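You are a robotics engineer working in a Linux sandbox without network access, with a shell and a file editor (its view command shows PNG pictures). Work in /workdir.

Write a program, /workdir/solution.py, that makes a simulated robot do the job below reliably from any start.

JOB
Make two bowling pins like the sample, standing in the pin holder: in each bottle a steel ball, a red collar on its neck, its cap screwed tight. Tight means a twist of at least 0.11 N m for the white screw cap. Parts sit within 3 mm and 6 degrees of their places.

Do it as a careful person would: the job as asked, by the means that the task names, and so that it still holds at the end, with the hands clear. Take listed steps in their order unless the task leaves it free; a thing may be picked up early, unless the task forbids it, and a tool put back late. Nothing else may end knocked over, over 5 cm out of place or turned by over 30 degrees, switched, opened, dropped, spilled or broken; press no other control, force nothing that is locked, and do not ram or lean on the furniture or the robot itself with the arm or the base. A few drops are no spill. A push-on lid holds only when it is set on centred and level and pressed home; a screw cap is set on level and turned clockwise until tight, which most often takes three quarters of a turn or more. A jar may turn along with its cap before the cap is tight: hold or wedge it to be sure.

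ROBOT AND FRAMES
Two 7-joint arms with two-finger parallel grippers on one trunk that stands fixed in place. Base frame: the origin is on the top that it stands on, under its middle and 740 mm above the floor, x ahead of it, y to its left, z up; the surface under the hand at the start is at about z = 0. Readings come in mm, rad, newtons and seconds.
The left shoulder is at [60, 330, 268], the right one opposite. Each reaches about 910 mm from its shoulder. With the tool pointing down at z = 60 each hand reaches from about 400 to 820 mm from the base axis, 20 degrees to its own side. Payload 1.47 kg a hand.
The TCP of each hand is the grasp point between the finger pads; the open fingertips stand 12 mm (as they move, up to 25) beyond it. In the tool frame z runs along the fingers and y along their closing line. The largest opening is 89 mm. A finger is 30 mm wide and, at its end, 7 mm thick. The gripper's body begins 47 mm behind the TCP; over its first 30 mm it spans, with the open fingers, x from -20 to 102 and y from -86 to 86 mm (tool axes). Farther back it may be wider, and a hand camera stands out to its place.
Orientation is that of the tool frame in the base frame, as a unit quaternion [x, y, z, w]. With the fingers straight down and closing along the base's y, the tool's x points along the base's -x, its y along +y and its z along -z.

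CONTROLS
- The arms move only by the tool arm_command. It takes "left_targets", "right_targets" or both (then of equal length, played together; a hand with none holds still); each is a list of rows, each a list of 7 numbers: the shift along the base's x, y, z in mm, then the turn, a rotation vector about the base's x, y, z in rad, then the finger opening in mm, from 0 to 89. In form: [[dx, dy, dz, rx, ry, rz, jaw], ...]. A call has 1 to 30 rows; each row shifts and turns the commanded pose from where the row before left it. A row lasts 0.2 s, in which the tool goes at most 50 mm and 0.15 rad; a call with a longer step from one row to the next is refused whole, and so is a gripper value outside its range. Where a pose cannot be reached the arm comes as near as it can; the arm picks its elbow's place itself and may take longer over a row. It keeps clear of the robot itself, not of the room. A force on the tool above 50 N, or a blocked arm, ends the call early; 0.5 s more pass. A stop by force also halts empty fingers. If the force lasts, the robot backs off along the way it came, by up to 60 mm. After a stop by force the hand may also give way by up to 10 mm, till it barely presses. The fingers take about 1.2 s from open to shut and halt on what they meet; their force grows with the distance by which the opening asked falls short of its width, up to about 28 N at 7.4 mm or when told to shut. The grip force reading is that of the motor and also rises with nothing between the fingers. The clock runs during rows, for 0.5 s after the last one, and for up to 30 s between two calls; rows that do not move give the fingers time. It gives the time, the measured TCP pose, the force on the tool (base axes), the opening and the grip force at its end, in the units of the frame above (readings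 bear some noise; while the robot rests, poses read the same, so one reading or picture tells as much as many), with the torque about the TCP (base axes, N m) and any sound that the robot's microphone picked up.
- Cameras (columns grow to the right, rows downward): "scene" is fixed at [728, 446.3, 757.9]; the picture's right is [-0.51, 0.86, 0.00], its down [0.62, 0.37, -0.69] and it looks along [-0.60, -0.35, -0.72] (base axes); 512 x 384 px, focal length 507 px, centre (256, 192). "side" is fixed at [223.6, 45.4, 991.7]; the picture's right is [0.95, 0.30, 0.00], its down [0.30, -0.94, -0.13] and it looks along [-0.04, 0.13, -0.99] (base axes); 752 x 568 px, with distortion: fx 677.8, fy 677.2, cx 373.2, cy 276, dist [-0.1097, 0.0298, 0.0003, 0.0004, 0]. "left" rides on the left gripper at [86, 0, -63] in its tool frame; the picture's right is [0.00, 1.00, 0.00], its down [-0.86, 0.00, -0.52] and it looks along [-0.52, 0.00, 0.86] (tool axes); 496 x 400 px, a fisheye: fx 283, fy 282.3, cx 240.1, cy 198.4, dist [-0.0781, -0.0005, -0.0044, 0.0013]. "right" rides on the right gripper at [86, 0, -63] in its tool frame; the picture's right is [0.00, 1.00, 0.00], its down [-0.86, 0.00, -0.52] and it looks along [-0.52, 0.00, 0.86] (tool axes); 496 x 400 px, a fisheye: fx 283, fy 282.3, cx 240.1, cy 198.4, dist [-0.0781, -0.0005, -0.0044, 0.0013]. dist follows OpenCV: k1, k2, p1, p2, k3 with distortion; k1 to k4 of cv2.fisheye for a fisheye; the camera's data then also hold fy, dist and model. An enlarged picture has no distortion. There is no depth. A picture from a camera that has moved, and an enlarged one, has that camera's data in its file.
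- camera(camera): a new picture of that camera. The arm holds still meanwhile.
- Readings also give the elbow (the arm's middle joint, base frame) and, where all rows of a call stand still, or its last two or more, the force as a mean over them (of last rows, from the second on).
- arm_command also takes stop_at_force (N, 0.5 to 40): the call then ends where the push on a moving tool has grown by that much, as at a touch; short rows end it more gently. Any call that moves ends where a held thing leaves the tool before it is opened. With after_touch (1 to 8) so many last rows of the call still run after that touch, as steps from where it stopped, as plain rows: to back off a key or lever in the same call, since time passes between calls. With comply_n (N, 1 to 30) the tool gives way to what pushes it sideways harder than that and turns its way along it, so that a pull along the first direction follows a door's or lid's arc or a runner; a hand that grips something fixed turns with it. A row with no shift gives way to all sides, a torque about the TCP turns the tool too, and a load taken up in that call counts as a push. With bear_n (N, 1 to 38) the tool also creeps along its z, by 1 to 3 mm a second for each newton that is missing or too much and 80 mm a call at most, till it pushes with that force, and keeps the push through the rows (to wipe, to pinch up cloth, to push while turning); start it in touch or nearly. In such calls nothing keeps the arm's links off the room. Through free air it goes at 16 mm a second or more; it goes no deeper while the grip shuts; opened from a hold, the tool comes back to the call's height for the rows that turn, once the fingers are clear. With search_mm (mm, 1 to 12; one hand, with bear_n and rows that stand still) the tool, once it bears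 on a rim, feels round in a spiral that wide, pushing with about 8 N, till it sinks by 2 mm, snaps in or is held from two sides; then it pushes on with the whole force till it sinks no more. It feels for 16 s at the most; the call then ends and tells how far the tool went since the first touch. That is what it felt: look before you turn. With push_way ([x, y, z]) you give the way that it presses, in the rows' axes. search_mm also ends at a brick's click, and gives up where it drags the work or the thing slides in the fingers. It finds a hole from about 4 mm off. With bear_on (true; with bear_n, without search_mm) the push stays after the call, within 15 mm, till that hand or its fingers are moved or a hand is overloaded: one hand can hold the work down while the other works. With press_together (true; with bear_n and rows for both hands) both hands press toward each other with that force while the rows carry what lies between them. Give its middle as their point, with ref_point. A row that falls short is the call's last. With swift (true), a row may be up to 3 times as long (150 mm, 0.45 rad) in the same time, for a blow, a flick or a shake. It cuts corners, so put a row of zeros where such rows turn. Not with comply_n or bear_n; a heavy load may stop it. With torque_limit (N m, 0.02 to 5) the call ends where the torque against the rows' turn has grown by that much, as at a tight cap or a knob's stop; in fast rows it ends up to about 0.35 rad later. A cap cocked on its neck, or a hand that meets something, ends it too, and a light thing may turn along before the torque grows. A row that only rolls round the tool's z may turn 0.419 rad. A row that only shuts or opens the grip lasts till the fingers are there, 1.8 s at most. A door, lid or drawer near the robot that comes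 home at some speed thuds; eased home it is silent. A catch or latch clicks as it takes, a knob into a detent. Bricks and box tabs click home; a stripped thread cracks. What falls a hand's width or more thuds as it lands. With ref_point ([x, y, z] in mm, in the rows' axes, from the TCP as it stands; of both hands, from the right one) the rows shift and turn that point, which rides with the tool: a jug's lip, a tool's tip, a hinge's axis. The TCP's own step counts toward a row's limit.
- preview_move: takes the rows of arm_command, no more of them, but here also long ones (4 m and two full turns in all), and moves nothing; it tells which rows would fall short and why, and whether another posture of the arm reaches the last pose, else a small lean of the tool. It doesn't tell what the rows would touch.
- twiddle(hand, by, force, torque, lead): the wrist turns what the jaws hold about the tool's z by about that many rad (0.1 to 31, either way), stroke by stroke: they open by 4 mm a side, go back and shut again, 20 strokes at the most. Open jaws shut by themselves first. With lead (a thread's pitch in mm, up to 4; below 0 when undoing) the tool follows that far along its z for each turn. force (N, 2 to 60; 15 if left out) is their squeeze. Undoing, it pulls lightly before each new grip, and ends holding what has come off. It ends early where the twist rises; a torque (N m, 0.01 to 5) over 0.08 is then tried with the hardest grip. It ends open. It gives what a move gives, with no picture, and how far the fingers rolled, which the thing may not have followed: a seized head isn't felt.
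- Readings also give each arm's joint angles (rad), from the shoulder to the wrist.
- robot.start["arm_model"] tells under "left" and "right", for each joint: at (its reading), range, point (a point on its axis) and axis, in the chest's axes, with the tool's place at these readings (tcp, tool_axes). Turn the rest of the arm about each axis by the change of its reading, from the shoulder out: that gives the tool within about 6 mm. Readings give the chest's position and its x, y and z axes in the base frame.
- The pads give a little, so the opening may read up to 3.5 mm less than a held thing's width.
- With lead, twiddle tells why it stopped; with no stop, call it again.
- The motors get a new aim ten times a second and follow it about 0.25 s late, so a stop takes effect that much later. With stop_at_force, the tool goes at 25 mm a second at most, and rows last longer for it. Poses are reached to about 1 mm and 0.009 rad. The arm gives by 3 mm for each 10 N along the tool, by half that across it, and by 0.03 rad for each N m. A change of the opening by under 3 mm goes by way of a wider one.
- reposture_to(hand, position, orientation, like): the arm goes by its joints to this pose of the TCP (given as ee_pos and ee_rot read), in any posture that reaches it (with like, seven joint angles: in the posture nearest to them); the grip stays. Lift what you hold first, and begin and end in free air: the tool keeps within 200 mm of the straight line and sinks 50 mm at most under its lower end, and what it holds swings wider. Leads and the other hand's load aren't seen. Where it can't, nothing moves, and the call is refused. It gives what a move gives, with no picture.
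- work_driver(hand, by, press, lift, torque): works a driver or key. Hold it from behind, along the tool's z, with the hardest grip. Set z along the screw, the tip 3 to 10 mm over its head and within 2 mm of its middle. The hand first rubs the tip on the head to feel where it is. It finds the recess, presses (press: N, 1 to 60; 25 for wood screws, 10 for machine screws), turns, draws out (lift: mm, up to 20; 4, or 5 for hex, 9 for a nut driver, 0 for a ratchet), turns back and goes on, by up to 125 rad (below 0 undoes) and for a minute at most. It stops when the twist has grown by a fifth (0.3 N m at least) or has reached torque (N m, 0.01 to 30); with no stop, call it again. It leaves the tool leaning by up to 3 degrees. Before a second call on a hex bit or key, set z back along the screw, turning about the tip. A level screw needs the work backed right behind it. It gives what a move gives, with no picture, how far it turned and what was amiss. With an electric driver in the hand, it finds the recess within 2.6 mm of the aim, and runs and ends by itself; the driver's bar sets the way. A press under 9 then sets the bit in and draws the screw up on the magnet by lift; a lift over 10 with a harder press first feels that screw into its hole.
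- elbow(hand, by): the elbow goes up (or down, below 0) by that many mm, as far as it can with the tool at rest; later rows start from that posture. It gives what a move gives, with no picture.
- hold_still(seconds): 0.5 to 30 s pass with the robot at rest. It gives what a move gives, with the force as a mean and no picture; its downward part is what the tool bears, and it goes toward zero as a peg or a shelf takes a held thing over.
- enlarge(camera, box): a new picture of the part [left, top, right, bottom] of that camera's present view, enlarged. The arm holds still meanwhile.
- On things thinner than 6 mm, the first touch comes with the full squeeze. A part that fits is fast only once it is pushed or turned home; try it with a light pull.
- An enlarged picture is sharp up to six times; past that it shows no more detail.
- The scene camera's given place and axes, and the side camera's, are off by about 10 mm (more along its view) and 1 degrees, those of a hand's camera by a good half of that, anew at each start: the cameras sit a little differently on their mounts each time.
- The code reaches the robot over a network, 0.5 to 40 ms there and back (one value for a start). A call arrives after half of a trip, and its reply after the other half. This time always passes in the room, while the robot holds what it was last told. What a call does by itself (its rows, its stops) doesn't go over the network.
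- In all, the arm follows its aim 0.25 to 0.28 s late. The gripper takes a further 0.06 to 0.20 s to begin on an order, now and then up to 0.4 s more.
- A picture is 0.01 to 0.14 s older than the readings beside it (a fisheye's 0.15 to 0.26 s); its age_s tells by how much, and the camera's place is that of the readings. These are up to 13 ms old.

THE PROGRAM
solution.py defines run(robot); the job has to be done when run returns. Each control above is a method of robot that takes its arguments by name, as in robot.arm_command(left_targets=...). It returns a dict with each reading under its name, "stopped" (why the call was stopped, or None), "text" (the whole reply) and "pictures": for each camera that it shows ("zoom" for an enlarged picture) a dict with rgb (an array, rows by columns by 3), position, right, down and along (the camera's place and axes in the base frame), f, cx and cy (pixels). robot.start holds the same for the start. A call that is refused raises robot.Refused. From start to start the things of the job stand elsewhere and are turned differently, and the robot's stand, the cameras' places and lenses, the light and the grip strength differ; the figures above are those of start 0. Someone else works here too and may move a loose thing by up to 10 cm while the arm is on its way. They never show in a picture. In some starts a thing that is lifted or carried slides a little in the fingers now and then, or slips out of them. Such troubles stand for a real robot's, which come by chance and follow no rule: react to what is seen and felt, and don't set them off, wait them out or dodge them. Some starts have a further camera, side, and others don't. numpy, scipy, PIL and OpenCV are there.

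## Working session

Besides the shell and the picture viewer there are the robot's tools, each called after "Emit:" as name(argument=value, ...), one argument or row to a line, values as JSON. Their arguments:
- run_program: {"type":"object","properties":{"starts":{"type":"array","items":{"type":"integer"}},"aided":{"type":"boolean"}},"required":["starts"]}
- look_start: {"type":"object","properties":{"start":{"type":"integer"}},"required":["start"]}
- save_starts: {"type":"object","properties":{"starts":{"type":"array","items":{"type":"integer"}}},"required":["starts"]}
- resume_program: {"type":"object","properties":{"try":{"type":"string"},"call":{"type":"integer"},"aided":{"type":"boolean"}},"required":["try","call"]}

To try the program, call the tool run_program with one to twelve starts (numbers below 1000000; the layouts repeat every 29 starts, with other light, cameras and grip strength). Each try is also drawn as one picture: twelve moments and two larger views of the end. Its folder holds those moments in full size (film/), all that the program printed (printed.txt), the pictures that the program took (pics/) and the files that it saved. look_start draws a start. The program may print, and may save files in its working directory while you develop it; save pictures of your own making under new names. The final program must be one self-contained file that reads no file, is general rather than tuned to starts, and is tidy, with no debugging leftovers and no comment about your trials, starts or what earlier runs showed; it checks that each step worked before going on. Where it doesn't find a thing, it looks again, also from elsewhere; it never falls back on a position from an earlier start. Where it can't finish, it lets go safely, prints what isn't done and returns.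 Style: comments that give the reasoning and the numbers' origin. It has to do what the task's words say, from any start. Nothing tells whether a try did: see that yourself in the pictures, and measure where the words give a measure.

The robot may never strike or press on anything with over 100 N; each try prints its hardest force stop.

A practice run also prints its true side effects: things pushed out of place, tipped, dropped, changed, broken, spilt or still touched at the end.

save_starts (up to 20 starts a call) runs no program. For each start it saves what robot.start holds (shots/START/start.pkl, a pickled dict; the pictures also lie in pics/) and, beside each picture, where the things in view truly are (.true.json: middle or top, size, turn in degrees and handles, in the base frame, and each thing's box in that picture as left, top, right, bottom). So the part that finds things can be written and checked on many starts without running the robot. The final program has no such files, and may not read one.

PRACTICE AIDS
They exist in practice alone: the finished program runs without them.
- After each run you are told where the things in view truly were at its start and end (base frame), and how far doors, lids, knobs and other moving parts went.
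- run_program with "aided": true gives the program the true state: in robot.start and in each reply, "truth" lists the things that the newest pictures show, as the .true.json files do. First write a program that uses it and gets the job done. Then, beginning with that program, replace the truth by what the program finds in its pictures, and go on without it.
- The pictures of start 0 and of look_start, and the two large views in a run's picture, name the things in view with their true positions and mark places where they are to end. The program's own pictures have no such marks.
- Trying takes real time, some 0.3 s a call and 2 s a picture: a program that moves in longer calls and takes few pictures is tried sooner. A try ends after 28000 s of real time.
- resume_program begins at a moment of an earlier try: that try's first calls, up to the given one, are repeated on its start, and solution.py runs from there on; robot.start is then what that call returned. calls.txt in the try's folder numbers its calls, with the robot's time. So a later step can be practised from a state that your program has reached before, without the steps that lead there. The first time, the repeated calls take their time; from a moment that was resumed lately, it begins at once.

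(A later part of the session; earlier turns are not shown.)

```bash
cd /workdir; cat src/a_head.py src/b_arm.py
```

```text
"""Make two bowling pins: bottle into the holder, ball in, collar on, cap screwed tight.

The hand cameras survey the table and are calibrated from those same pictures. Each part
is measured again from close by just before it is taken, and once more in the fingers.
The holder does not grip a bottle, so one hand holds it while the other tightens the cap.
Lengths are in mm, angles in rad, and all places are in the base frame.
"""
import heapq
import time
from dataclasses import dataclass

import cv2
import numpy as np
from scipy import ndimage
from scipy.linalg import block_diag
from scipy.spatial.distance import cdist
from scipy.spatial.transform import Rotation

HANDS = ('left', 'right')
OTHER = {'left': 'right', 'right': 'left'}
UP = np.array([0.0, 0.0, 1.0])


class Setback(Exception):
    """A step did not work; the job looks at the table again and tries anew."""


def unit(v):
    return v / (np.linalg.norm(v, axis=-1, keepdims=True) + 1e-12)


def flat_gap(a, b):
    """Horizontal distance between two places."""
    return float(np.hypot(a[0] - b[0], a[1] - b[1]))


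def rot_z(a):
    c, s, o = np.cos(a), np.sin(a), np.zeros(np.shape(a))
    return np.stack([c, -s, o, s, c, o, o, o, o + 1], -1).reshape(np.shape(a) + (3, 3))


def rot_y(a):
    c, s, o = np.cos(a), np.sin(a), np.zeros(np.shape(a))
    return np.stack([c, o, s, o, o + 1, o, -s, o, c], -1).reshape(np.shape(a) + (3, 3))


def tool_down(yaw, lean=0.0):
    """Tool axes with a level closing line. The camera faces along yaw; a positive lean
    swings the fingers from straight down toward that direction."""
    return rot_z(yaw) @ rot_y(np.pi - lean)


# ---------------------------------------------------------------- kinematics

# Link vectors and joint ranges as robot.start["arm_model"] gives them, reduced to the
# pose with all joints at zero. The left arm is the mirror image of the right one.
SHOULDER = {'left': np.array([60.0, 330, 268]), 'right': np.array([60.0, -330, 268])}
JOINT_SIGN = {'left': np.array([-1.0, 1, -1, 1, -1, 1, -1]), 'right': np.ones(7)}
UPPER_ARM = np.array([52.5, 0, 293])
FOREARM = np.array([-77.5, 0, 342.5])
WRIST_TO_TCP = np.array([-76, 0, 246.8])
HALF_TURN = np.diag([-1.0, -1, 1])
JOINT_LOW = np.array([-3.054, -2.024, -3.054, -0.052, -3.054, -1.658, -3.054])
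JOINT_HIGH = np.array([3.054, 2.059, 3.054, 3.159, 3.054, 3.106, 3.054])


def link_frames(hand, q):
    """Axes and origins of the seven links for one posture or many; the last is the tool."""
    t = np.asarray(q) * JOINT_SIGN[hand]
    axes = [rot_z(t[..., 0])]
    for j in range(1, 7):
        axes.append(axes[-1] @ (rot_y if j % 2 else rot_z)(t[..., j]))
    axes[6] = axes[6] @ HALF_TURN
    shoulder = SHOULDER[hand] + 0 * t[..., :3]
    elbow = shoulder + axes[2] @ UPPER_ARM
    wrist = elbow + axes[3] @ FOREARM
    return axes, [shoulder] * 3 + [elbow, wrist, wrist, wrist + axes[5] @ WRIST_TO_TCP]


def tool_pose(hand, q):
    axes, origins = link_frames(hand, q)
    return origins[6], axes[6]


def postures(hand, pos, axes, samples=240):
    """All postures that reach a tool pose: joint 7 is sampled, the rest follow in closed form.
    They keep clear of the joints' ends and of the straight elbow, so that rows can go on."""
    t7 = np.tile(np.linspace(JOINT_LOW[6], JOINT_HIGH[6], samples), 2)
    branch = np.repeat([1, -1], samples)
    r6 = axes @ HALF_TURN @ rot_z(-t7)
    wrist = pos - SHOULDER[hand] - r6 @ WRIST_TO_TCP
    a, b = np.linalg.norm(UPPER_ARM), np.linalg.norm(FOREARM)
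    cos4 = ((wrist ** 2).sum(1) - a * a - b * b) / (2 * a * b)
    t4 = (np.arctan2(UPPER_ARM[0], UPPER_ARM[2]) - np.arctan2(FOREARM[0], FOREARM[2])
          + np.arccos(np.clip(cos4, -1, 1)))
    in4 = rot_y(-t4) @ UPPER_ARM + FOREARM
    in6 = np.einsum('nji,nj->ni', r6, wrist)
    sin5 = -in6[:, 1] / (in4[:, 0] + 1e-9)
    valid = (cos4 > -1) & (cos4 < 0.94) & (abs(sin5) < 1)
    sin5 = np.clip(sin5, -1, 1)
    t5 = np.arctan2(sin5, branch * np.sqrt(1 - sin5 ** 2))
    t6 = np.arctan2(in4[:, 0] * np.cos(t5), in4[:, 2]) - np.arctan2(in6[:, 0], in6[:, 2])
    r3 = r6 @ rot_y(-t6) @ rot_z(-t5) @ rot_y(-t4)
    found = []
    for s in (1, -1):
        q = JOINT_SIGN[hand] * np.stack([
            np.arctan2(s * r3[:, 1, 2], s * r3[:, 0, 2]), s * np.arccos(np.clip(r3[:, 2, 2], -1, 1)),
            np.arctan2(s * r3[:, 2, 1], -s * r3[:, 2, 0]), t4, t5,
            (t6 + np.pi) % (2 * np.pi) - np.pi, t7], 1)
        found.append(q[valid & ((q > JOINT_LOW + 0.12) & (q < JOINT_HIGH - 0.12)).all(1)])
    return np.vstack(found)


def nearest_posture(hand, pos, axes, like):
    """The posture that short rows from `like` lead to, or None where they would fall short."""
    q = np.array(like, float)
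    for _ in range(25):
        frames, origins = link_frames(hand, q)
        error = np.r_[(pos - origins[6]) / 300, Rotation.from_matrix(axes @ frames[6].T).as_rotvec()]
        if np.linalg.norm(error) < 3e-4:
            return q if (q > JOINT_LOW + 0.05).all() and (q < JOINT_HIGH - 0.05).all() else None
        hinge = np.array([frames[j][:, 1 if j % 2 else 2] for j in range(7)]) * JOINT_SIGN[hand][:, None]
        jacobian = np.c_[np.cross(hinge, origins[6] - np.array(origins)) / 300, hinge].T
        step = jacobian.T @ np.linalg.solve(jacobian @ jacobian.T + 1e-3 * np.eye(6), error)
        q += step * min(1.0, 0.25 / abs(step).max())
    return None


def plain_posture(hand, bearing, reach, height, roll=0.0):
    """The posture with the whole arm in one upright plane and the fingers straight down."""
    wrist = np.array([reach + WRIST_TO_TCP[0], height + WRIST_TO_TCP[2] - SHOULDER[hand][2]])
    a, b, c = np.linalg.norm(UPPER_ARM), np.linalg.norm(FOREARM), np.linalg.norm(wrist)
    upper, fore = np.arctan2(UPPER_ARM[0], UPPER_ARM[2]), np.arctan2(FOREARM[0], FOREARM[2])
    t2 = np.arctan2(*wrist) - np.arccos((a * a + c * c - b * b) / (2 * a * c)) - upper
    t4 = upper - fore + np.arccos((c * c - a * a - b * b) / (2 * a * b))
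    return np.array([bearing * JOINT_SIGN[hand][0], t2, 0, t4, 0, np.pi - t2 - t4, roll])


# ---------------------------------------------------------------- shapes and clearance

def chain(*knots):
    """Spheres (x, y, z, radius) strung closely along a polyline."""
    knots = np.array(knots, float)
    spheres = [knots[:1]]
    for a, b in zip(knots, knots[1:]):
        count = int(np.ceil(np.linalg.norm((b - a)[:3]) / min(a[3], b[3])))
        spheres.append(np.linspace(a, b, count + 1)[1:])
    return np.vstack(spheres)


# The left arm's links, each in its own frame, traced from pictures of the robot.
LINKS = [
    np.vstack([chain((0, 0, -268, 64), (0, 0, -215, 50), (0, 0, -110, 50), (0, 20, 0, 48), (0, -70, 0, 48))]),
    chain((0, -70, 40, 47), (0, -70, 110, 46), (0, 0, 110, 46)),
    chain((0, 0, 160, 44), (0, 0, 260, 42), (52, 70, 293, 46)),
    chain((0, 70, 0, 44), (-77, 70, 70, 42), (-77, -10, 75, 42), (-77, 0, 170, 42)),
    chain((0, 0, -150, 42), (0, 60, -100, 35), (0, 85, -50, 32), (0, 80, 0, 36)),
    chain((0, 60, 0, 38), (0, -15, 0, 40), (-76, 0, 0, 42), (-76, 0, 60, 40))]
LINK_OF = np.concatenate([np.full(len(link), j) for j, link in enumerate(LINKS)])
# The camera post between the arms and its plate, which the robot does not avoid by itself.
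POST = np.vstack([chain((-5, 0, 0, 16), (-145, 0, 800, 16)), [(-8, 0, 65, 36)]]
                 + [chain((-110, y, 78, 15), (56, y, 105, 13)) for y in (-15, 15)])
# Gripper body, rear box, flange, camera and its boom, in the tool frame.
GRIPPER_BODY = np.array(
    [(4, y, -70, 25) for y in (-30, -10, 10, 30)] + [(0, y, z, 36) for y in (-18, 18) for z in (-105, -135)]
    + [(-42, 0, -98, 22), (0, 0, -175, 50), (90, 0, -80, 22), (72, 0, -98, 15), (52, 0, -113, 15)], float)
FINGER_HALF_WIDTH = 15.0


def fingertip(opening):
    """How far the tips stand beyond the TCP: they swing on 55 mm links, 12 open and 25 at most."""
    return float(np.sqrt(55 ** 2 - (opening / 2 - 9) ** 2) - 30)


def gripper_spheres(opening):
    tip, half = fingertip(opening), opening / 2
    knuckle = np.interp(opening, [0, 16, 37, 55, 89], [55, 61, 69, 76, 87]) - 9
    knuckle_z = np.interp(opening, [0, 16, 37, 55, 89], [-41, -43, -48, -55, -70])
    finger = np.array(
        [(x, half + 3.5, tip - d, 3.5) for x in (-11.5, -4, 4, 11.5) for d in (3.5, 9.5)]
        + [(x, half + 6.5, tip - d, 6.5) for x in (-9, 0, 9) for d in (18, 27, 36)]
        + [(0, half + 9, tip - 46, 11), (0, half + 17, tip - 60, 11), (0, knuckle, knuckle_z, 10),
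           (0, (knuckle + 40) / 2, (knuckle_z - 95) / 2, 13)])
    return np.vstack([finger, finger * [1, -1, 1, 1], GRIPPER_BODY])


def arm_spheres(hand, q):
    """Centres (postures x spheres x 3) and radii of the links' spheres."""
    axes, origins = link_frames(hand, np.atleast_2d(q))
    mirror = [1, 1 if hand == 'left' else -1, 1]
    centres = [(link[:, :3] * mirror) @ axes[j].transpose(0, 2, 1) + origins[j][:, None]
               for j, link in enumerate(LINKS)]
    return np.concatenate(centres, 1), np.concatenate([link[:, 3] for link in LINKS])


def block(centre, top, radius=0.0, half=(0.0, 0.0), yaw=0.0):
    """An upright obstacle: a rectangle grown by a radius, from the table up to its top."""
    return [centre[0], centre[1], np.cos(yaw), np.sin(yaw), half[0], half[1], radius, top]


FAR = 100.0  # obstacles farther than this from all the spheres' centres matter to no plan


def block_distance(points, b):
    """Distance from each point (n x 3) to the nearest block."""
    b = b[near_box(points, np.c_[b[:, :2], np.minimum(b[:, 7], points[:, 2].min())],
                   np.hypot(b[:, 4], b[:, 5]) + b[:, 6])].astype(np.float32)
    x, y, z = points.T[..., None]
    dx, dy = x - b[:, 0], y - b[:, 1]
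    u, v = abs(dx * b[:, 2] + dy * b[:, 3]) - b[:, 4], abs(dy * b[:, 2] - dx * b[:, 3]) - b[:, 5]
    side = np.hypot(np.maximum(u, 0), np.maximum(v, 0)) + np.minimum(np.maximum(u, v), 0) - b[:, 6]
    above = z - b[:, 7]
    distance = np.hypot(np.maximum(side, 0), np.maximum(above, 0)) + np.minimum(np.maximum(side, above), 0)
    return distance.min(1, initial=np.inf)


def sphere_distance(points, spheres):
    spheres = spheres[near_box(points, spheres[:, :3], spheres[:, 3])]
    return (cdist(spheres[:, :3], points) - spheres[:, 3:]).min(0, initial=np.inf)


def near_box(points, centres, radii):
    return np.linalg.norm(centres - np.clip(centres, points.min(0), points.max(0)), axis=1) < radii + FAR


class Space:
    """What one arm has to keep clear of: the things on the table, the walls, the post,
    the other arm and its own base. `tool` holds the spheres of its gripper and load."""

    def __init__(self, hand, tool, blocks, spheres, walls):
        self.hand, self.tool, self.walls = hand, tool, walls
        table_top, post_foot = block((0, 0), 0, half=(3000, 3000)), block((0, 0), 55, 50)
        self.blocks = np.array([table_top, post_foot] + list(blocks))
        self.spheres = np.vstack([POST, spheres])

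    def distance(self, points, wider=0.0):
        (back, left), flat = self.walls, points.reshape(-1, 3).astype(np.float32)
        return np.minimum.reduce([block_distance(flat, self.blocks + wider * np.eye(8)[6]),
                                  sphere_distance(flat, self.spheres) - wider,
                                  flat[:, 0] - back, left - flat[:, 1]]).reshape(points.shape[:-1])

    def tool_gaps(self, pos, axes, wider=0.0):
        """The least room round the tool at one pose or many, were all things `wider`."""
        centres = self.tool[:, :3] @ np.swapaxes(axes, -1, -2) + np.asarray(pos)[..., None, :]
        return (self.distance(centres, wider) - self.tool[:, 3]).min(-1)

    def gaps(self, q):
        """For each posture: the least room round the links, round the tool, and within the arm."""
        q = np.atleast_2d(q)
        centres, radii = arm_spheres(self.hand, q)
        moving = LINK_OF > 0
        links = (self.distance(centres[:, moving]) - radii[moving]).min(1)
        pos, axes = tool_pose(self.hand, q)
        tool = self.tool[:, :3] @ axes.transpose(0, 2, 1) + pos[:, None]

        def between(a, ra, b, rb):
            square = (a * a).sum(2)[:, :, None] + (b * b).sum(2)[:, None] - 2 * a @ b.transpose(0, 2, 1)
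            return (np.sqrt(abs(square)) - ra[:, None] - rb).min((1, 2))
        base, wrist, upper = LINK_OF <= 2, LINK_OF >= 4, LINK_OF <= 3
        own = np.minimum(between(centres[:, wrist], radii[wrist], centres[:, base], radii[base]),
                         between(tool, self.tool[:, 3], centres[:, upper], radii[upper]))
        return np.stack([links, self.tool_gaps(pos, axes), own], 1)


# Room kept by links, tool and within the arm while it travels by its joints. It covers the
# traced shapes' errors and that the joints do not move quite in step.
TRAVEL_ROOM = np.array([22.0, 18.0, 30.0])
ROW_ROOM = np.array([10.0, 0.0, 20.0])  # the same for short, straight moves
JOINT_LEVER = np.array([550, 550, 350, 500, 300, 280, 110])  # mm swept per rad, at most


def leg_is_free(space, a, b, room):
    steps = int(np.linalg.norm((b - a) * JOINT_LEVER) / 18) + 2
    q = np.linspace(a, b, steps)
    return all((space.gaps(part) >= room).all() for part in (q[2::4], np.delete(q, np.s_[2::4], 0)) if len(part))


def plan_route(space, start, goal):
    """Postures to pass on the way to the goal: the shortest way through a set of tidy
    postures, with each leg checked only once the search comes to use it."""
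    hand = space.hand
    nodes = [start, goal]
    for end in (start, goal):
        pos, axes = tool_pose(hand, end)
        outward = unit((pos - SHOULDER[hand]) * [1, 1, 0])
        for shift in (70 * UP, 170 * UP, 90 * outward, 110 * (UP + outward), 120 * UP - 90 * outward):
            nodes.append(nearest_posture(hand, pos + shift, axes, end))
    for bearing in np.radians(np.arange(-60, 91, 25)) * (1 if hand == 'left' else -1) + (0 if hand == 'left' else 0.4):
        for reach, height in ((300, 230), (430, 230), (330, 380), (520, 300)):
            nodes += [plain_posture(hand, bearing, reach, height, roll) for roll in {start[6], goal[6]}]
    nodes = np.array([q for q in nodes if q is not None])
    gaps = space.gaps(nodes)
    usable = (gaps >= TRAVEL_ROOM).all(1)
    usable[:2] = True
    nodes, gaps = nodes[usable], gaps[usable]
    # A leg that begins or ends in a tight spot only must not get tighter.
    room = np.minimum(TRAVEL_ROOM, gaps - 1.5)
    length = cdist(nodes * JOINT_LEVER, nodes * JOINT_LEVER) + 250
    queue, came_from = [(0.0, 0.0, 0, 0)], {}
    for _ in range(400):
        while queue and queue[0][2] in came_from:
            heapq.heappop(queue)
        if not queue:
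            break
        _, cost, node, parent = heapq.heappop(queue)
        if node and not leg_is_free(space, nodes[parent], nodes[node], np.minimum(room[parent], room[node])):
            continue
        came_from[node] = parent
        if node == 1:
            route = []
            while node:
                route.insert(0, nodes[node])
                node = came_from[node]
            return route
        for nxt in range(len(nodes)):
            if nxt not in came_from:
                so_far = cost + length[node, nxt]
                heapq.heappush(queue, (so_far + (nxt != 1) * length[nxt, 1], so_far, nxt, node))
    return None


def awkwardness(q):
    """Cost of a posture: twisted upper arm or forearm, a reversed shoulder, joints near their ends."""
    near_end = np.maximum(0, 0.5 - np.minimum(q - JOINT_LOW, JOINT_HIGH - q)).sum(-1)
    return 0.8 * abs(q[..., 2]) + 0.6 * abs(q[..., 4]) + 2 * np.maximum(0, abs(q[..., 0]) - 1.9) + 2 * near_end


def best_posture(space, poses, like=None):
    """The best posture at the first of `poses`, where the arm arrives by its joints and from
    where rows reach the others. Gives its cost and the postures at all the poses, or None."""
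    hand = space.hand
    q = postures(hand, *poses[0]) if space.tool_gaps(*poses[0]) >= TRAVEL_ROOM[1] else []
    if not len(q):
        return None
    cost = awkwardness(q) + (0 if like is None else 0.12 * abs(q - like).sum(1))
    order = np.argsort(cost)
    order = np.r_[order[:12:3], order[12::max(1, len(order) // 24)]]
    q, cost = q[order], cost[order]
    gaps = space.gaps(q)
    cost = cost + np.maximum(0, 50 - gaps[:, 0]) / 25 + np.maximum(0, 35 - gaps[:, 2]) / 25
    fits = (gaps >= TRAVEL_ROOM).all(1)
    for i in np.argsort(np.where(fits, cost, np.inf))[:min(4, fits.sum())]:
        found = [q[i]]
        for pose in poses[1:]:
            found.append(nearest_posture(hand, *pose, found[-1]))
            if found[-1] is None or (space.gaps(found[-1]) < ROW_ROOM).any():
                break
        else:
            return float(cost[i]), found
    return None
```

```bash
cd /workdir; cat src/c_camera.py src/d_find.py
```

```text
# ---------------------------------------------------------------- pictures

CAMERA_AT = np.array([86.0, 0, -63])  # the hand camera's place in the tool frame


def ramp(value, low, high):
    return np.clip((value - low) / (high - low), 0, 1)


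# Colours are divided by that of the table's wood, which takes out a camera's gain and cast.
# Materials are told apart by hue, whatever the light: blue over red is then 1 for wood,
# 1.1 for the board, and 1.3 to 1.6 for white plastic and steel.
SHADES = {
    'light': lambda r, g, b: (r + g + b) / 3,
    'colour': lambda r, g, b: np.dstack([np.sqrt(r + g + b), b - r, r - g]),
    'log light': lambda r, g, b: np.log(r + g + b),
    'whiteness': lambda r, g, b: b - r,
    'steel': lambda r, g, b: np.minimum(b - r, 0.38),
    'redness': lambda r, g, b: np.clip(r - g, 0, 0.4),
    'white': lambda r, g, b: ramp(b / r, 1.17, 1.29) * ramp(g / r, 1.6, 1.4),
    'red': lambda r, g, b: ramp(r / g, 1.4, 1.9),
    'dyed': lambda r, g, b: np.maximum(ramp(abs(np.log(r / g)), 0.35, 0.5), ramp(b / r, 0.72, 0.58))}


class Lens:
    """What is learnt about a hand camera: its mounting error in the tool's axes (shift and
    rotation vector), and the colour in which it shows the table's wood."""

    def __init__(self):
        self.fix, self.wood = np.zeros(6), np.full(3, 140, np.float32)


class View:
    """A picture with its camera; `robot` holds spheres round the robot as it stood, and
    `mount` the axes of the tool that the camera rides on."""

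    def __init__(self, picture, lens, robot, mount):
        self.rgb = np.asarray(picture['rgb'])
        self.lens, self.robot, self.mount, self.nearest, self.shades = lens, robot, mount, None, {}
        self.focal = np.array([picture['f'], picture.get('fy', picture['f'])], float)
        self.centre = np.array([picture['cx'], picture['cy']], float)
        self.fisheye = [float(k) for k in picture['dist']] if picture.get('model') == 'fisheye' else None
        given = np.array([picture['right'], picture['down'], picture['along']], float).T
        self.given = np.array(picture['position'], float), Rotation.from_matrix(given).as_matrix()
        self.correct()

    def correct(self):
        (pos, axes), fix = self.given, self.lens.fix
        self.pos, self.axes = pos + self.mount @ fix[:3], Rotation.from_rotvec(self.mount @ fix[3:]).as_matrix() @ axes

    def bend(self, angle):
        k, square = self.fisheye, angle * angle
        return 1 + square * (k[0] + square * (k[1] + square * (k[2] + square * k[3])))

    def project(self, points):
        v = (points - self.pos.astype(points.dtype)) @ self.axes.astype(points.dtype)
        if self.fisheye is None:
            scale = 1 / np.maximum(v[..., 2], 1e-3)
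        else:
            off_axis = np.hypot(v[..., 0], v[..., 1]) + 1e-9
            angle = np.arctan2(off_axis, v[..., 2])
            scale = angle * self.bend(np.minimum(angle, 1.2)) / off_axis
        return v[..., :2] * scale[..., None] * self.focal + self.centre

    def rays(self, pixels):
        u = (np.asarray(pixels, float) - self.centre) / self.focal
        if self.fisheye is None:
            return unit(np.concatenate([u, np.ones_like(u[..., :1])], -1)) @ self.axes.T
        bent = angle = np.linalg.norm(u, axis=-1, keepdims=True) + 1e-12
        for _ in range(6):
            angle = bent / self.bend(angle)
        return np.concatenate([u / bent * np.sin(angle), np.cos(angle)], -1) @ self.axes.T

    def at_height(self, pixels, z):
        rays = self.rays(pixels)
        return self.pos + rays * (z - self.pos[2]) / np.minimum(rays[..., 2:], -1e-3)

    def sample(self, image, points):
        """An image's values where the points show, zero outside of it."""
        uv = self.project(points).astype(np.float32)
        flat = uv.reshape(-1, 2)
        flat = np.pad(flat, ((0, 512 - len(flat) % 512), (0, 0))).reshape(-1, 512, 2)
        values = cv2.remap(image, flat, None, cv2.INTER_LINEAR).reshape((-1,) + image.shape[2:])
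        return values[:uv.size // 2].reshape(uv.shape[:-1] + image.shape[2:])

    def shade(self, name):
        if name not in self.shades:
            self.shades[name] = SHADES[name](*np.moveaxis((self.rgb + np.float32(4)) / self.lens.wood, 2, 0))
        return self.shades[name]

    def hidden(self, points):
        """Which points lie outside the picture or behind the robot."""
        return self.sample(self.reach(), points) < np.linalg.norm(points - self.pos, axis=-1)

    def reach(self):
        """For each pixel the distance at which it meets the robot; zero where it shows nothing."""
        if self.nearest is not None:
            return self.nearest
        rows, cols = self.rgb.shape[:2]
        pixels = np.stack(np.meshgrid(np.arange(0, cols, 2) + 0.5, np.arange(0, rows, 2) + 0.5), -1)
        rays = self.rays(pixels).astype(np.float32)
        depth = np.full(rays.shape[:2], 3000, np.float32)
        for sphere in self.robot:
            offset = sphere[:3] - self.pos
            distance, radius = np.linalg.norm(offset), sphere[3] + 1.5
            if distance > radius + 25:  # the nearer ones are this camera's own housing
                covered = rays @ (offset / distance).astype(np.float32) > np.sqrt(1 - (radius / distance) ** 2)
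                depth[covered] = np.minimum(depth[covered], distance)
        depth = cv2.resize(depth, (cols, rows), interpolation=cv2.INTER_NEAREST)
        depth[cv2.blur(self.rgb.max(2), (3, 3)) < 10] = 0  # the lens's black corners
        self.nearest = cv2.erode(depth, np.ones((5, 5)), borderType=cv2.BORDER_CONSTANT, borderValue=0)
        return self.nearest


@dataclass
class Outline:
    """Points on a convex edge with their tangents, and a point inside, in the base frame.
    `shade` names the image in which the inside is the brighter (`sign` 1) or darker side;
    in the 'colour' image any change counts."""
    points: np.ndarray
    tangents: np.ndarray
    inside: np.ndarray
    shade: str
    sign: int = 1

    def only(self, keep):
        return Outline(self.points[keep], self.tangents[keep], self.inside, self.shade, self.sign)


def circle(radius, height, at=(0, 0), count=48):
    angle = np.linspace(0, 2 * np.pi, count, endpoint=False)
    return np.c_[at[0] + radius * np.cos(angle), at[1] + radius * np.sin(angle), np.full(count, float(height))]


def rectangle(half, height):
    return np.array([(sx * half[0], sy * half[1], height) for sx, sy in ((1, 1), (-1, 1), (-1, -1), (1, -1))], float)


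def polygon(corners, spacing, shade, sign=1):
    """Evenly spaced points along a closed line."""
    corners = np.vstack([corners, corners[:1]])
    sides = np.diff(corners, axis=0)
    along = np.r_[0, np.cumsum(np.linalg.norm(sides, axis=1))]
    at = np.arange(spacing / 2, along[-1], spacing)
    side = np.searchsorted(along, at) - 1
    tangents = unit(sides[side])
    return Outline(corners[side] + tangents * (at - along[side])[:, None], tangents, corners[:-1].mean(0), shade, sign)


def flatten(view, points, middle):
    """Points as a plain camera aimed at `middle` would show them, in mm at that distance."""
    ahead = unit(middle - view.pos)
    right = unit(np.cross(view.axes[:, 1], ahead))
    seen = (points - view.pos) @ np.c_[right, np.cross(ahead, right), ahead]
    return (np.linalg.norm(middle - view.pos) * seen[:, :2] / np.maximum(seen[:, 2:], 1)).astype(np.float32)


def silhouette(view, solid, spacing, shade, sign=1):
    """The edge that a convex solid, given by its points, shows against its background."""
    hull = cv2.convexHull(flatten(view, solid, solid.mean(0)), returnPoints=False)
    return polygon(solid[hull[:, 0]], spacing, shade, sign)


def overlap(view, points, solid):
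    """How far (mm) each point shows inside a convex solid's silhouette; below zero outside."""
    middle = solid.mean(0)
    hull = cv2.convexHull(flatten(view, solid, middle))[:, 0]
    outward = unit((np.roll(hull, -1, 0) - hull)[:, ::-1] * [1, -1])
    return ((hull - flatten(view, points, middle)[:, None]) * outward).sum(-1).min(1)


def trace(view, outline, reach):
    """Search across an outline for the picture's edge, `reach` mm to either side. For the
    points in sight it gives the points, how the miss grows as they move (px per mm along
    each axis), the miss itself (px) and whether an edge was found."""
    outline = outline.only(~view.hidden(outline.points))
    points = outline.points
    if not len(points):
        return points, points, np.zeros(0), np.zeros(0, bool)
    pixels = view.project(points)
    motion = (view.project(points[:, None] + 0.1 * np.eye(3)) - pixels[:, None]) / 0.1
    along = unit(np.einsum('ni,nij->nj', outline.tangents, motion))
    normals = along[:, ::-1] * [1, -1]
    normals *= np.sign(((pixels - view.project(outline.inside)) * normals).sum(1))[:, None]
    span = max(2.0, reach * view.focal[0] / np.linalg.norm(points - view.pos, axis=1).mean())
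    steps = np.arange(-span - 3, span + 3.1, 0.5)
    image = view.shade(outline.shade)
    profile = sum(cv2.remap(image, (pixels[:, None] + steps[:, None] * normals[:, None]
                                    + side * along[:, None]).astype(np.float32), None, cv2.INTER_LINEAR)
                  for side in (-1, 0, 1)) / 3
    slope = ndimage.gaussian_filter1d(profile, 2.0, axis=1, order=1, mode='nearest')
    slope = np.linalg.norm(slope, axis=2) if slope.ndim == 3 else -outline.sign * slope
    peak = np.zeros(slope.shape, bool)
    peak[:, 1:-1] = (slope[:, 1:-1] > slope[:, 2:]) & (slope[:, 1:-1] >= slope[:, :-2])
    # Of several edges the stronger wins, with a mild preference for the nearer.
    merit = np.where(peak & (slope > 0) & (abs(steps) <= span), np.sqrt(abs(slope)) * (1 - 0.5 * (steps / span) ** 2), 0)
    best, row = np.clip(merit.argmax(1), 1, len(steps) - 2), np.arange(len(pixels))
    before, top, after = (slope[row, best + k] for k in (-1, 0, 1))
    offset = steps[best] + 0.25 * (before - after) / np.minimum(before - 2 * top + after, -1e-6)
    found = (merit[row, best] > 0) & (top > 0.006)  # above the slope that grain alone gives
    return points, np.einsum('nij,nj->ni', motion, normals), -offset, found


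def freedom(shift, turn, axes=np.eye(3)):
    """How far a thing may plausibly be from its assumed pose, along and about the given axes."""
    return block_diag(axes * np.asarray(shift, float), axes * np.asarray(turn, float))


def fit(views, things, freedoms, reaches, lenses=()):
    """Move the things, and the given cameras on their mounts, till the outlines lie on the
    pictures' edges. Gives the share of the outlines that does, and how many points were seen."""
    lenses = list(lenses)
    play = freedom([10] * 3, [0.02] * 3)
    total = np.zeros(6 * (len(things) + len(lenses)))
    for reach in reaches:
        rows, misses, usable, scales = [], [], [], []
        for view in views:
            for k, thing in enumerate(things):
                for outline in thing.outlines(view):
                    for solid in (solid for cover in thing.behind for solid in cover.solids()):
                        outline = outline.only((overlap(view, outline.points, solid) < -1.5)
                                               | (outline.points[:, 2] > solid[:, 2].max() + 1))
                    points, growth, miss, found = trace(view, outline, reach)
                    row = np.zeros((len(points), len(total) // 6, 6))
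                    row[:, k] = np.c_[growth, np.cross(points - thing.pos, growth)] @ freedoms[k]
                    if view.lens in lenses:
                        row[:, len(things) + lenses.index(view.lens)] = -np.c_[
                            growth @ view.mount, np.cross(points - view.pos, growth) @ view.mount] @ play
                    rows.append(row.reshape(len(points), len(total)))
                    misses.append(miss)
                    usable.append(found)
                    scales.append(np.maximum(0.3, 0.2 * reach * np.linalg.norm(growth, axis=1)))
        if not sum(map(len, misses)):
            return 0.0, 0
        rows, misses, usable, scales = map(np.concatenate, (rows, misses, usable, scales))
        step = np.zeros(len(total))
        for widen in (4, 2, 1, 1, 1):  # reweighting, so that wrong edges lose their say
            weights = usable / (1 + ((misses + rows @ step) / (widen * scales)) ** 2)
            weighted = rows.T * weights
            step = np.linalg.solve(weighted @ rows + np.eye(len(total)), -weighted @ misses - total)
        total += step
        for thing, free, change in zip(things, freedoms, step.reshape(-1, 6)):
            change = free @ change
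            thing.pos, thing.axes = thing.pos + change[:3], Rotation.from_rotvec(change[3:]).as_matrix() @ thing.axes
        for lens, change in zip(lenses, step.reshape(-1, 6)[len(things):]):
            lens.fix = lens.fix + play @ change
            for view in views:
                view.correct()
    return float(np.mean(usable & (abs(misses + rows @ step) < np.maximum(1, 2 * scales)))), len(misses)


# ---------------------------------------------------------------- the things

# All sizes were measured from calibrated pictures. Flat things: half sizes and top height.
SLABS = {'board': ((250.25, 100.15), 6.0), 'holder': ((80, 35), 24.0), 'strip': ((70, 20), 18.0)}
HOLE_OFFSET, HOLE_RADIUS, HOLE_FLOOR = 43.0, 20.7, 12.0
SAMPLE_BLOCK_TOP = 30.0
# The parts as convex pieces turned from profiles: (radius, height above the part's middle).
PROFILES = {
    'bottle': [[(15.5, -56), (19, -54), (20, -49), (20, 8), (18.7, 18), (15.7, 28)], [(11.8, 28), (11.8, 56)]],
    'cap': [[(15.4, -9.5), (15.4, 8.8), (14.7, 9.5)]],
    'collar': [[(18, -5), (18, 5)]],
    'ball': [[(7.9 * np.cos(a), 7.9 * np.sin(a)) for a in np.linspace(-1.45, 1.45, 15)]]}
SOLIDS = {kind: [np.vstack([circle(*knot) for knot in piece]) for piece in pieces] for kind, pieces in PROFILES.items()}
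RADIUS = {'bottle': 20.0, 'cap': 15.4, 'collar': 18.0, 'ball': 8.0}
HALF_HEIGHT = {'bottle': 56.0, 'cap': 9.5, 'collar': 5.0, 'ball': 8.0}
MOUTH_RADIUS, COLLAR_BORE = 9.7, 12.8
STEPS = ('bottle', 'ball', 'collar', 'cap')  # in the order in which they go in; then the cap is tightened
# Heights of a part's middle in the holder: where it first meets its place, and where it is home.
# The ball is let go in the mouth. A cap rests on the thread, and sinks as it is screwed on.
MEETS = {'bottle': 80.0, 'ball': 132.0, 'collar': 129.0, 'cap': 133.5}
HOME = {'bottle': 68.0, 'ball': 133.0, 'collar': 101.0, 'cap': 122.0}
TIGHT_CAP_HEIGHT = 117.5
# The same parts as spheres, for keeping a carried one clear of things.
SPHERES = {'bottle': chain((0, 0, -37, 20), (0, 0, 10, 20), (0, 0, 44, 12)), 'ball': np.array([[0, 0, 0, 8.0]]),
           'cap': np.c_[circle(6, 0, count=6), [9] * 6], 'collar': np.c_[circle(13, 0, count=8), [4.8] * 8]}


class Thing:
    """A thing's kind and pose. Slabs have their origin on the table, parts in their middle.
    `behind` lists parts that may hide it in a picture."""
< truncated lines 282-325 >
...elf.tilt > 0.8:
            return [block(self.pos, max(tops), half=(HALF_HEIGHT[self.kind], RADIUS[self.kind]),
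                          yaw=np.arctan2(self.axis[1], self.axis[0]))]
        return [block(self.pos, top, max(knot[0] for knot in piece)) for top, piece in zip(tops, PROFILES[self.kind])]

    def outlines(self, view):
        """From afar only the silhouette's hue tells; an enlarged picture shows every edge."""
        sharp = view.fisheye is None
        shade = 'colour' if sharp else {'collar': 'redness', 'ball': 'steel'}.get(self.kind, 'whiteness')
        spacing = 0.8 if sharp else max(1.2, np.linalg.norm(self.pos - view.pos) / 100)
        solids, half = self.solids(), HALF_HEIGHT[self.kind]
        facing = unit(view.pos - self.world([0, 0, half])) @ self.axis
        found = [silhouette(view, solid, spacing, shade) for solid in solids]
        if self.kind == 'bottle':
            found = [edge.only(overlap(view, edge.points, other) < -1) for edge, other in zip(found, solids[::-1])]
            if facing > (0.15 if sharp else 0.5):
                found.append(polygon(self.world(circle(MOUTH_RADIUS, half)), spacing, 'light', -1))
        if self.kind == 'collar':  # one sees through it where both ends of the bore are open
            ends = [self.world(circle(COLLAR_BORE, side * half)) for side in (1, -1)]
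            for end, other in zip(ends, ends[::-1]):
                edge = polygon(end, spacing, shade, -1)
                found.append(edge.only(overlap(view, edge.points, other) > 0))
        return found


# ---------------------------------------------------------------- finding them

def plane(xs, ys):
    return np.stack(np.meshgrid(xs, ys, [0.0], indexing='ij'), -1)[:, :, 0]


CELL = 2.5
GRID = plane(np.arange(-60, 600, CELL), np.arange(-320, 800, CELL))  # the table within reach


def top_views(views, shades, height):
    """Maps of the table at a height: each shade's mean over the views that see the spot,
    and the number of those views."""
    points = (GRID + np.multiply.outer(height, UP)).astype(np.float32)
    total = 0
    for view in views:
        values = view.sample(np.dstack([view.reach()] + [view.shade(name) for name in shades]), points)
        seen = values[..., :1] > np.linalg.norm(points - view.pos.astype(np.float32), axis=-1, keepdims=True)
        values[..., 0] = 1
        total = total + values * seen
    return np.moveaxis(total[..., 1:] / np.maximum(total[..., :1], 1), 2, 0), total[..., 0]


def disc(outer, inner=-1.0):
    span = np.arange(-int(outer / CELL), int(outer / CELL) + 1) * CELL
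    distance = np.hypot(*np.meshgrid(span, span))
    return ((distance <= outer) & (distance > inner)).astype(np.uint8)


def mean_over(image, shape):
    return cv2.filter2D(image, -1, shape.astype(np.float32) / shape.sum(), borderType=cv2.BORDER_REPLICATE)


def spot(image, inner, outer):
    """By how much a disc stands out from a ring around it."""
    return mean_over(image, disc(inner)) - mean_over(image, disc(outer + 5, outer))


def peaks(score, least, apart, most=6):
    """Grid indices of the highest separate peaks."""
    score, found = score.copy(), []
    while len(found) < most and score.max() > least:
        found.append(np.unravel_index(score.argmax(), score.shape))
        score[np.linalg.norm(GRID - GRID[found[-1]], axis=-1) < apart] = 0
    return found


def find_slab(kind, light, seen, allowed):
    """The place and turn at which the slab's rim stands out most from the band around it."""
    sign, count = -1 if kind == 'board' else 1, int(np.hypot(*SLABS[kind][0]) / CELL / 2) + 5
    # Clipped to the range from board to wood, so that black or white things count no more.
    light = np.clip(light, *np.percentile(light[seen > 2], [20, 75]))[::2, ::2].astype(np.float32)
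    offsets = plane(*[np.arange(-count, count + 1) * 2 * CELL] * 2)
    found = []
    for yaw in np.radians(np.arange(0, 180, 3)):
        slab = Slab(kind, np.zeros(3), rot_z(yaw))
        inner, edge, outer = (slab.covers(offsets, margin) for margin in (-15, 0, 15))
        score = sign * (mean_over(light, edge & ~inner) - mean_over(light, outer & ~edge))
        score[~allowed[::2, ::2]] = -np.inf
        slab.pos = GRID[::2, ::2].reshape(-1, 3)[score.argmax()]
        found.append((score.max(), slab))
    return max(found, key=lambda pair: pair[0])[1]


def calibrate(views):
    """Find the flat things, and from their known sizes the cameras' true places and colours."""
    (light,), seen = top_views(views, ['log light'], SLABS['board'][1])
    board = find_slab('board', light, seen, seen > 3)
    (light,), seen = top_views(views, ['log light'], SLABS['holder'][1])
    holder = find_slab('holder', light, seen, board.covers(GRID, -20))
    strip = find_slab('strip', light, seen, board.covers(GRID, -20) & ~holder.covers(GRID, 20))
    lenses = list(dict.fromkeys(view.lens for view in views))
    flat = freedom([30, 30, 0], [0, 0, 0.1])
    fit(views, [board], [flat], (16, 12), lenses)
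    if fit(views, [board, holder, strip], [flat] * 3, (8, 5, 3, 2), lenses)[0] < 0.7:
        for lens in lenses:
            lens.fix = np.zeros(6)
        raise Setback('the work board and the holder were not found')
    around = polygon(board.world(rectangle(np.add(SLABS['board'][0], 25), 0)), 6, 'light').points
    for lens in lenses:
        lens.wood = 4 + np.median(np.vstack([view.sample(view.rgb, around)[~view.hidden(around)]
                                             for view in views if view.lens is lens]), 0).astype(np.float32)
    for view in views:
        view.nearest, view.shades = None, {}
    return board, holder, strip


def tilted(azimuth, tilt):
    return rot_z(azimuth) @ rot_y(tilt)


def cloth_domes(cloth):
    """Spheres, sunk half into the table, that cover the clothes; these are up to 80 mm high."""
    left, domes = np.minimum(cv2.distanceTransform(cloth, cv2.DIST_L2, 5) * CELL, 75), []
    while left.max() > 20:
        index = np.unravel_index(left.argmax(), left.shape)
        domes.append([*GRID[index], left[index] + 5])
        left[np.linalg.norm(GRID - GRID[index], axis=-1) < left[index]] = 0
    return np.reshape(domes, (-1, 4))


@dataclass(eq=False)
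class Pin:
    """One hole of the holder: where its axis meets the table, how many steps are done there,
    and how often the next one has failed."""
    side: int
    place: np.ndarray = None
    done: int = 0
    setbacks: int = 0

    def part(self, kind):
        tight = kind == 'cap' and self.done > len(STEPS)
        return Part(kind, self.place + (TIGHT_CAP_HEIGHT if tight else HOME[kind]) * UP)

    def parts(self):
        return [self.part(kind) for kind in STEPS[:self.done] if kind != 'ball']


class Table:
    """What is known of the things on the table."""

    def __init__(self):
        self.slabs, self.sample, self.loose, self.domes = [], None, [], np.zeros((0, 4))
        self.pins, self.known = [Pin(-1), Pin(1)], False

    @property
    def holder(self):
        return self.slabs[1]

    def hole(self, pin):
        return self.holder.world([pin.side * HOLE_OFFSET, 0, 0])

    def side(self, part):
        """How far a part lies along the row of the holes."""
        return (part.pos - self.holder.pos) @ self.holder.axes[:, 0]

    def walls(self):
        """The wall behind the robot, and the one at the table's left end."""
        return -170.0, self.slabs[0].pos[1] + 700 if self.slabs else 810.0

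    def blocks(self, without=()):
        if not self.known:  # nothing on the table is higher than the sample
            return [block((300, 200), 150, half=(250, 500))]
        found = [block(self.sample.pos, 146, 20), block(self.sample.pos, SAMPLE_BLOCK_TOP + 2, half=(29, 29))]
        for thing in self.slabs + self.loose + [part for pin in self.pins if pin not in without for part in pin.parts()]:
            found += [] if thing in without else thing.blocks()
        return found

    def free_spots(self):
        """Places on the board with room for a hand, those that both hands reach best first."""
        board = self.slabs[0]
        spots = board.world(plane(np.arange(-210, 211, 30), np.arange(-60, 61, 30)).reshape(-1, 3))
        spots = spots[block_distance(spots, np.array(self.blocks([board]))) > 50] + SLABS['board'][1] * UP
        return sorted(spots, key=lambda spot: flat_gap(spot, (380, 120)))[:4]

    def support(self, points, margin=0.0):
        """The height of what lies under the points."""
        return np.max([SLABS[slab.kind][1] * slab.covers(points, margin) for slab in self.slabs], axis=0)

    def rest(self, part):
        """Bring a fitted pose in line with gravity. A cap or collar may rest aslant on the
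        board's edge, and a ball on a collar."""
        if part.kind == 'ball':
            rims = [other.pos[2] + HALF_HEIGHT['collar'] for other in self.loose
                    if other.kind == 'collar' and 8 < flat_gap(other.pos, part.pos) < RADIUS['collar'] + 2]
            floors = np.array(rims + [self.support(part.pos, margin) for margin in (-2, 2)]) + RADIUS['ball']
            part.pos[2] = floors[0] if rims else floors[np.argmin(abs(floors - part.pos[2]))]
            return
        under = self.support(circle(RADIUS[part.kind], 0, part.pos))
        level = part.tilt < 0.07 or (part.tilt < 0.5 and np.ptp(under) == 0)
        part.axes = np.eye(3) if level else tilted(np.arctan2(part.axis[1], part.axis[0]), part.tilt)
        points = np.vstack(part.solids())
        part.pos[2] -= (points[:, 2] - self.support(points, -3)).min()

    def measure(self, views, part, reaches):
        """Fit a loose part to the pictures; gives the share of its outline that was found.
        One picture alone does not tell the height or the slant."""
        several, lies = len(views) > 1, part.tilt > 0.8
        slant = 0.2 * (several and part.kind in ('cap', 'collar'))
        height = 5 * (several and part.kind != 'bottle')
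        share, count = fit(views, [part], [freedom([8, 8, height], [slant, slant, 0.2 * lies])], reaches)
        if several:
            self.rest(part)
        return share if count > 20 else 0.0

    def update(self, views):
        """Take in a survey. After the first, the holder may have been moved, with or without its pins."""
        if not self.slabs:
            self.slabs = list(calibrate(views))
        else:
            self.holder.behind = [part for pin in self.pins for part in pin.parts()]
            flat = freedom([30, 30, 0], [0, 0, 0.1])
            if fit(views, [self.holder], [flat], (8, 5, 3, 2))[0] < 0.6:
                (light,), seen = top_views(views, ['log light'], SLABS['holder'][1])
                moved = find_slab('holder', light, seen, self.holder.covers(GRID, 100))
                moved.axes = moved.axes @ (HALF_TURN if moved.axes[:, 0] @ self.holder.axes[:, 0] < 0 else np.eye(3))
                if fit(views, [moved], [flat], (8, 5, 3, 2))[0] < 0.4:
                    raise Setback('the holder was not found')
                self.slabs[1] = moved
        self.find_parts(views)
        self.known = True

    def find_parts(self, views):
        """Find the loose parts, the sample and the clothes. A spot counts as filled where the
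        views agree on a part's colour there; the part's outline then has to fit them too."""
        floor = self.support(GRID)
        (low, red, dyed), seen = top_views(views, ['white', 'red', 'dyed'], floor + 8)
        middle, shoulder, neck = (top_views(views, ['white'], z)[0][0] for z in (floor + 19, 65.0, 100.0))
        if self.sample is None:  # it stands on a block, and so is the tallest
            tall = mean_over(np.minimum(shoulder, top_views(views, ['white'], 138.0)[0][0]), disc(10)) * (floor > 0)
            place = GRID.reshape(-1, 3)[tall.argmax()]
            self.sample = Part('bottle', place + (SAMPLE_BLOCK_TOP + HALF_HEIGHT['bottle']) * UP)
            fit(views, [self.sample], [freedom([8, 8, 0], [0, 0, 0])], (8, 5, 3))
        for pin in self.pins:
            pin.place = self.hole(pin)
            stands = shoulder[np.linalg.norm(GRID - pin.place, axis=-1) < 10].mean() > 0.6
            pin.done = max(1, pin.done) if stands else 0
        cloth = ndimage.binary_fill_holes(cv2.morphologyEx(np.uint8(dyed > 0.5), cv2.MORPH_CLOSE, disc(5)))
        cloth = cv2.morphologyEx(np.uint8(cloth), cv2.MORPH_OPEN, disc(23))
        self.domes = cloth_domes(cloth)
        # Wide pale areas are the floor beyond the table's edge.
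        pale = cv2.morphologyEx(np.uint8((low > 0.4) | (seen < 2)), cv2.MORPH_OPEN, disc(32))
        free = (cloth == 0) & (cv2.dilate(pale, disc(5)) == 0) & (seen >= 2) & (GRID[..., 0] > -10)
        taken = [(self.sample.pos, 32), ((0, 0), 55)] + [(SHOULDER[hand], 70) for hand in HANDS]
        for place, radius in taken + [(pin.place, 26) for pin in self.pins if pin.done]:
            free &= np.linalg.norm(GRID[..., :2] - place[:2], axis=-1) > radius

        offsets, yaws, bars = plane(*[np.arange(-20, 21) * CELL] * 2), np.radians(np.arange(0, 180, 12)), []
        for yaw in yaws:
            along, across, _ = np.moveaxis(abs(offsets @ rot_z(yaw)), 2, 0)
            bars.append(mean_over(middle, (along < 40) & (across < 15))
                        - mean_over(middle, (along < 35) & (abs(across - 29) < 4)))
        bar_yaw = yaws[np.argmax(bars, 0)]
        # Largest first, since a piece of a bottle would also pass for a cap or a ball.
        searches = [('bottle', False, spot(np.minimum.reduce([middle, shoulder, neck]), 10, 33), 0.5),
                    ('bottle', True, np.max(bars, 0), 0.5),
                    ('cap', False, spot(low, 13, 21), 0.5),
                    ('collar', False, mean_over(red, disc(18, 11)) - mean_over(red, disc(27, 23)), 0.3),
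                    ('ball', False, np.maximum(spot(low, 5, 10), spot(middle, 5, 10)), 0.55)]
        self.loose = []
        for kind, lies, score, least in searches:
            for index in peaks(score * free, least, 1.6 * RADIUS[kind]):
                place = GRID[index] + floor[index] * UP
                if kind != 'collar' and any(p.kind != 'collar' and p.holds(place + 10 * UP) for p in self.loose):
                    continue
                if lies:  # the neck, at one end or the other, shifts the middle toward it
                    ways = [tilted(bar_yaw[index] + turn, np.pi / 2) for turn in (0, np.pi)]
                    tried = [Part(kind, place + RADIUS[kind] * UP + 8 * axes[:, 2], axes) for axes in ways]
                else:
                    tried = [Part(kind, place + HALF_HEIGHT[kind] * UP)]
                shares = [self.measure(views, part, (8, 5, 3, 2) if kind == 'bottle' else (4, 3, 2)) for part in tried]
                # A ball is too small for its outline to tell much, but its spot is unmistakable.
                if score[index] > 0.72 if kind == 'ball' else max(shares) > 0.55:
                    self.loose.append(tried[int(np.argmax(shares))])
```

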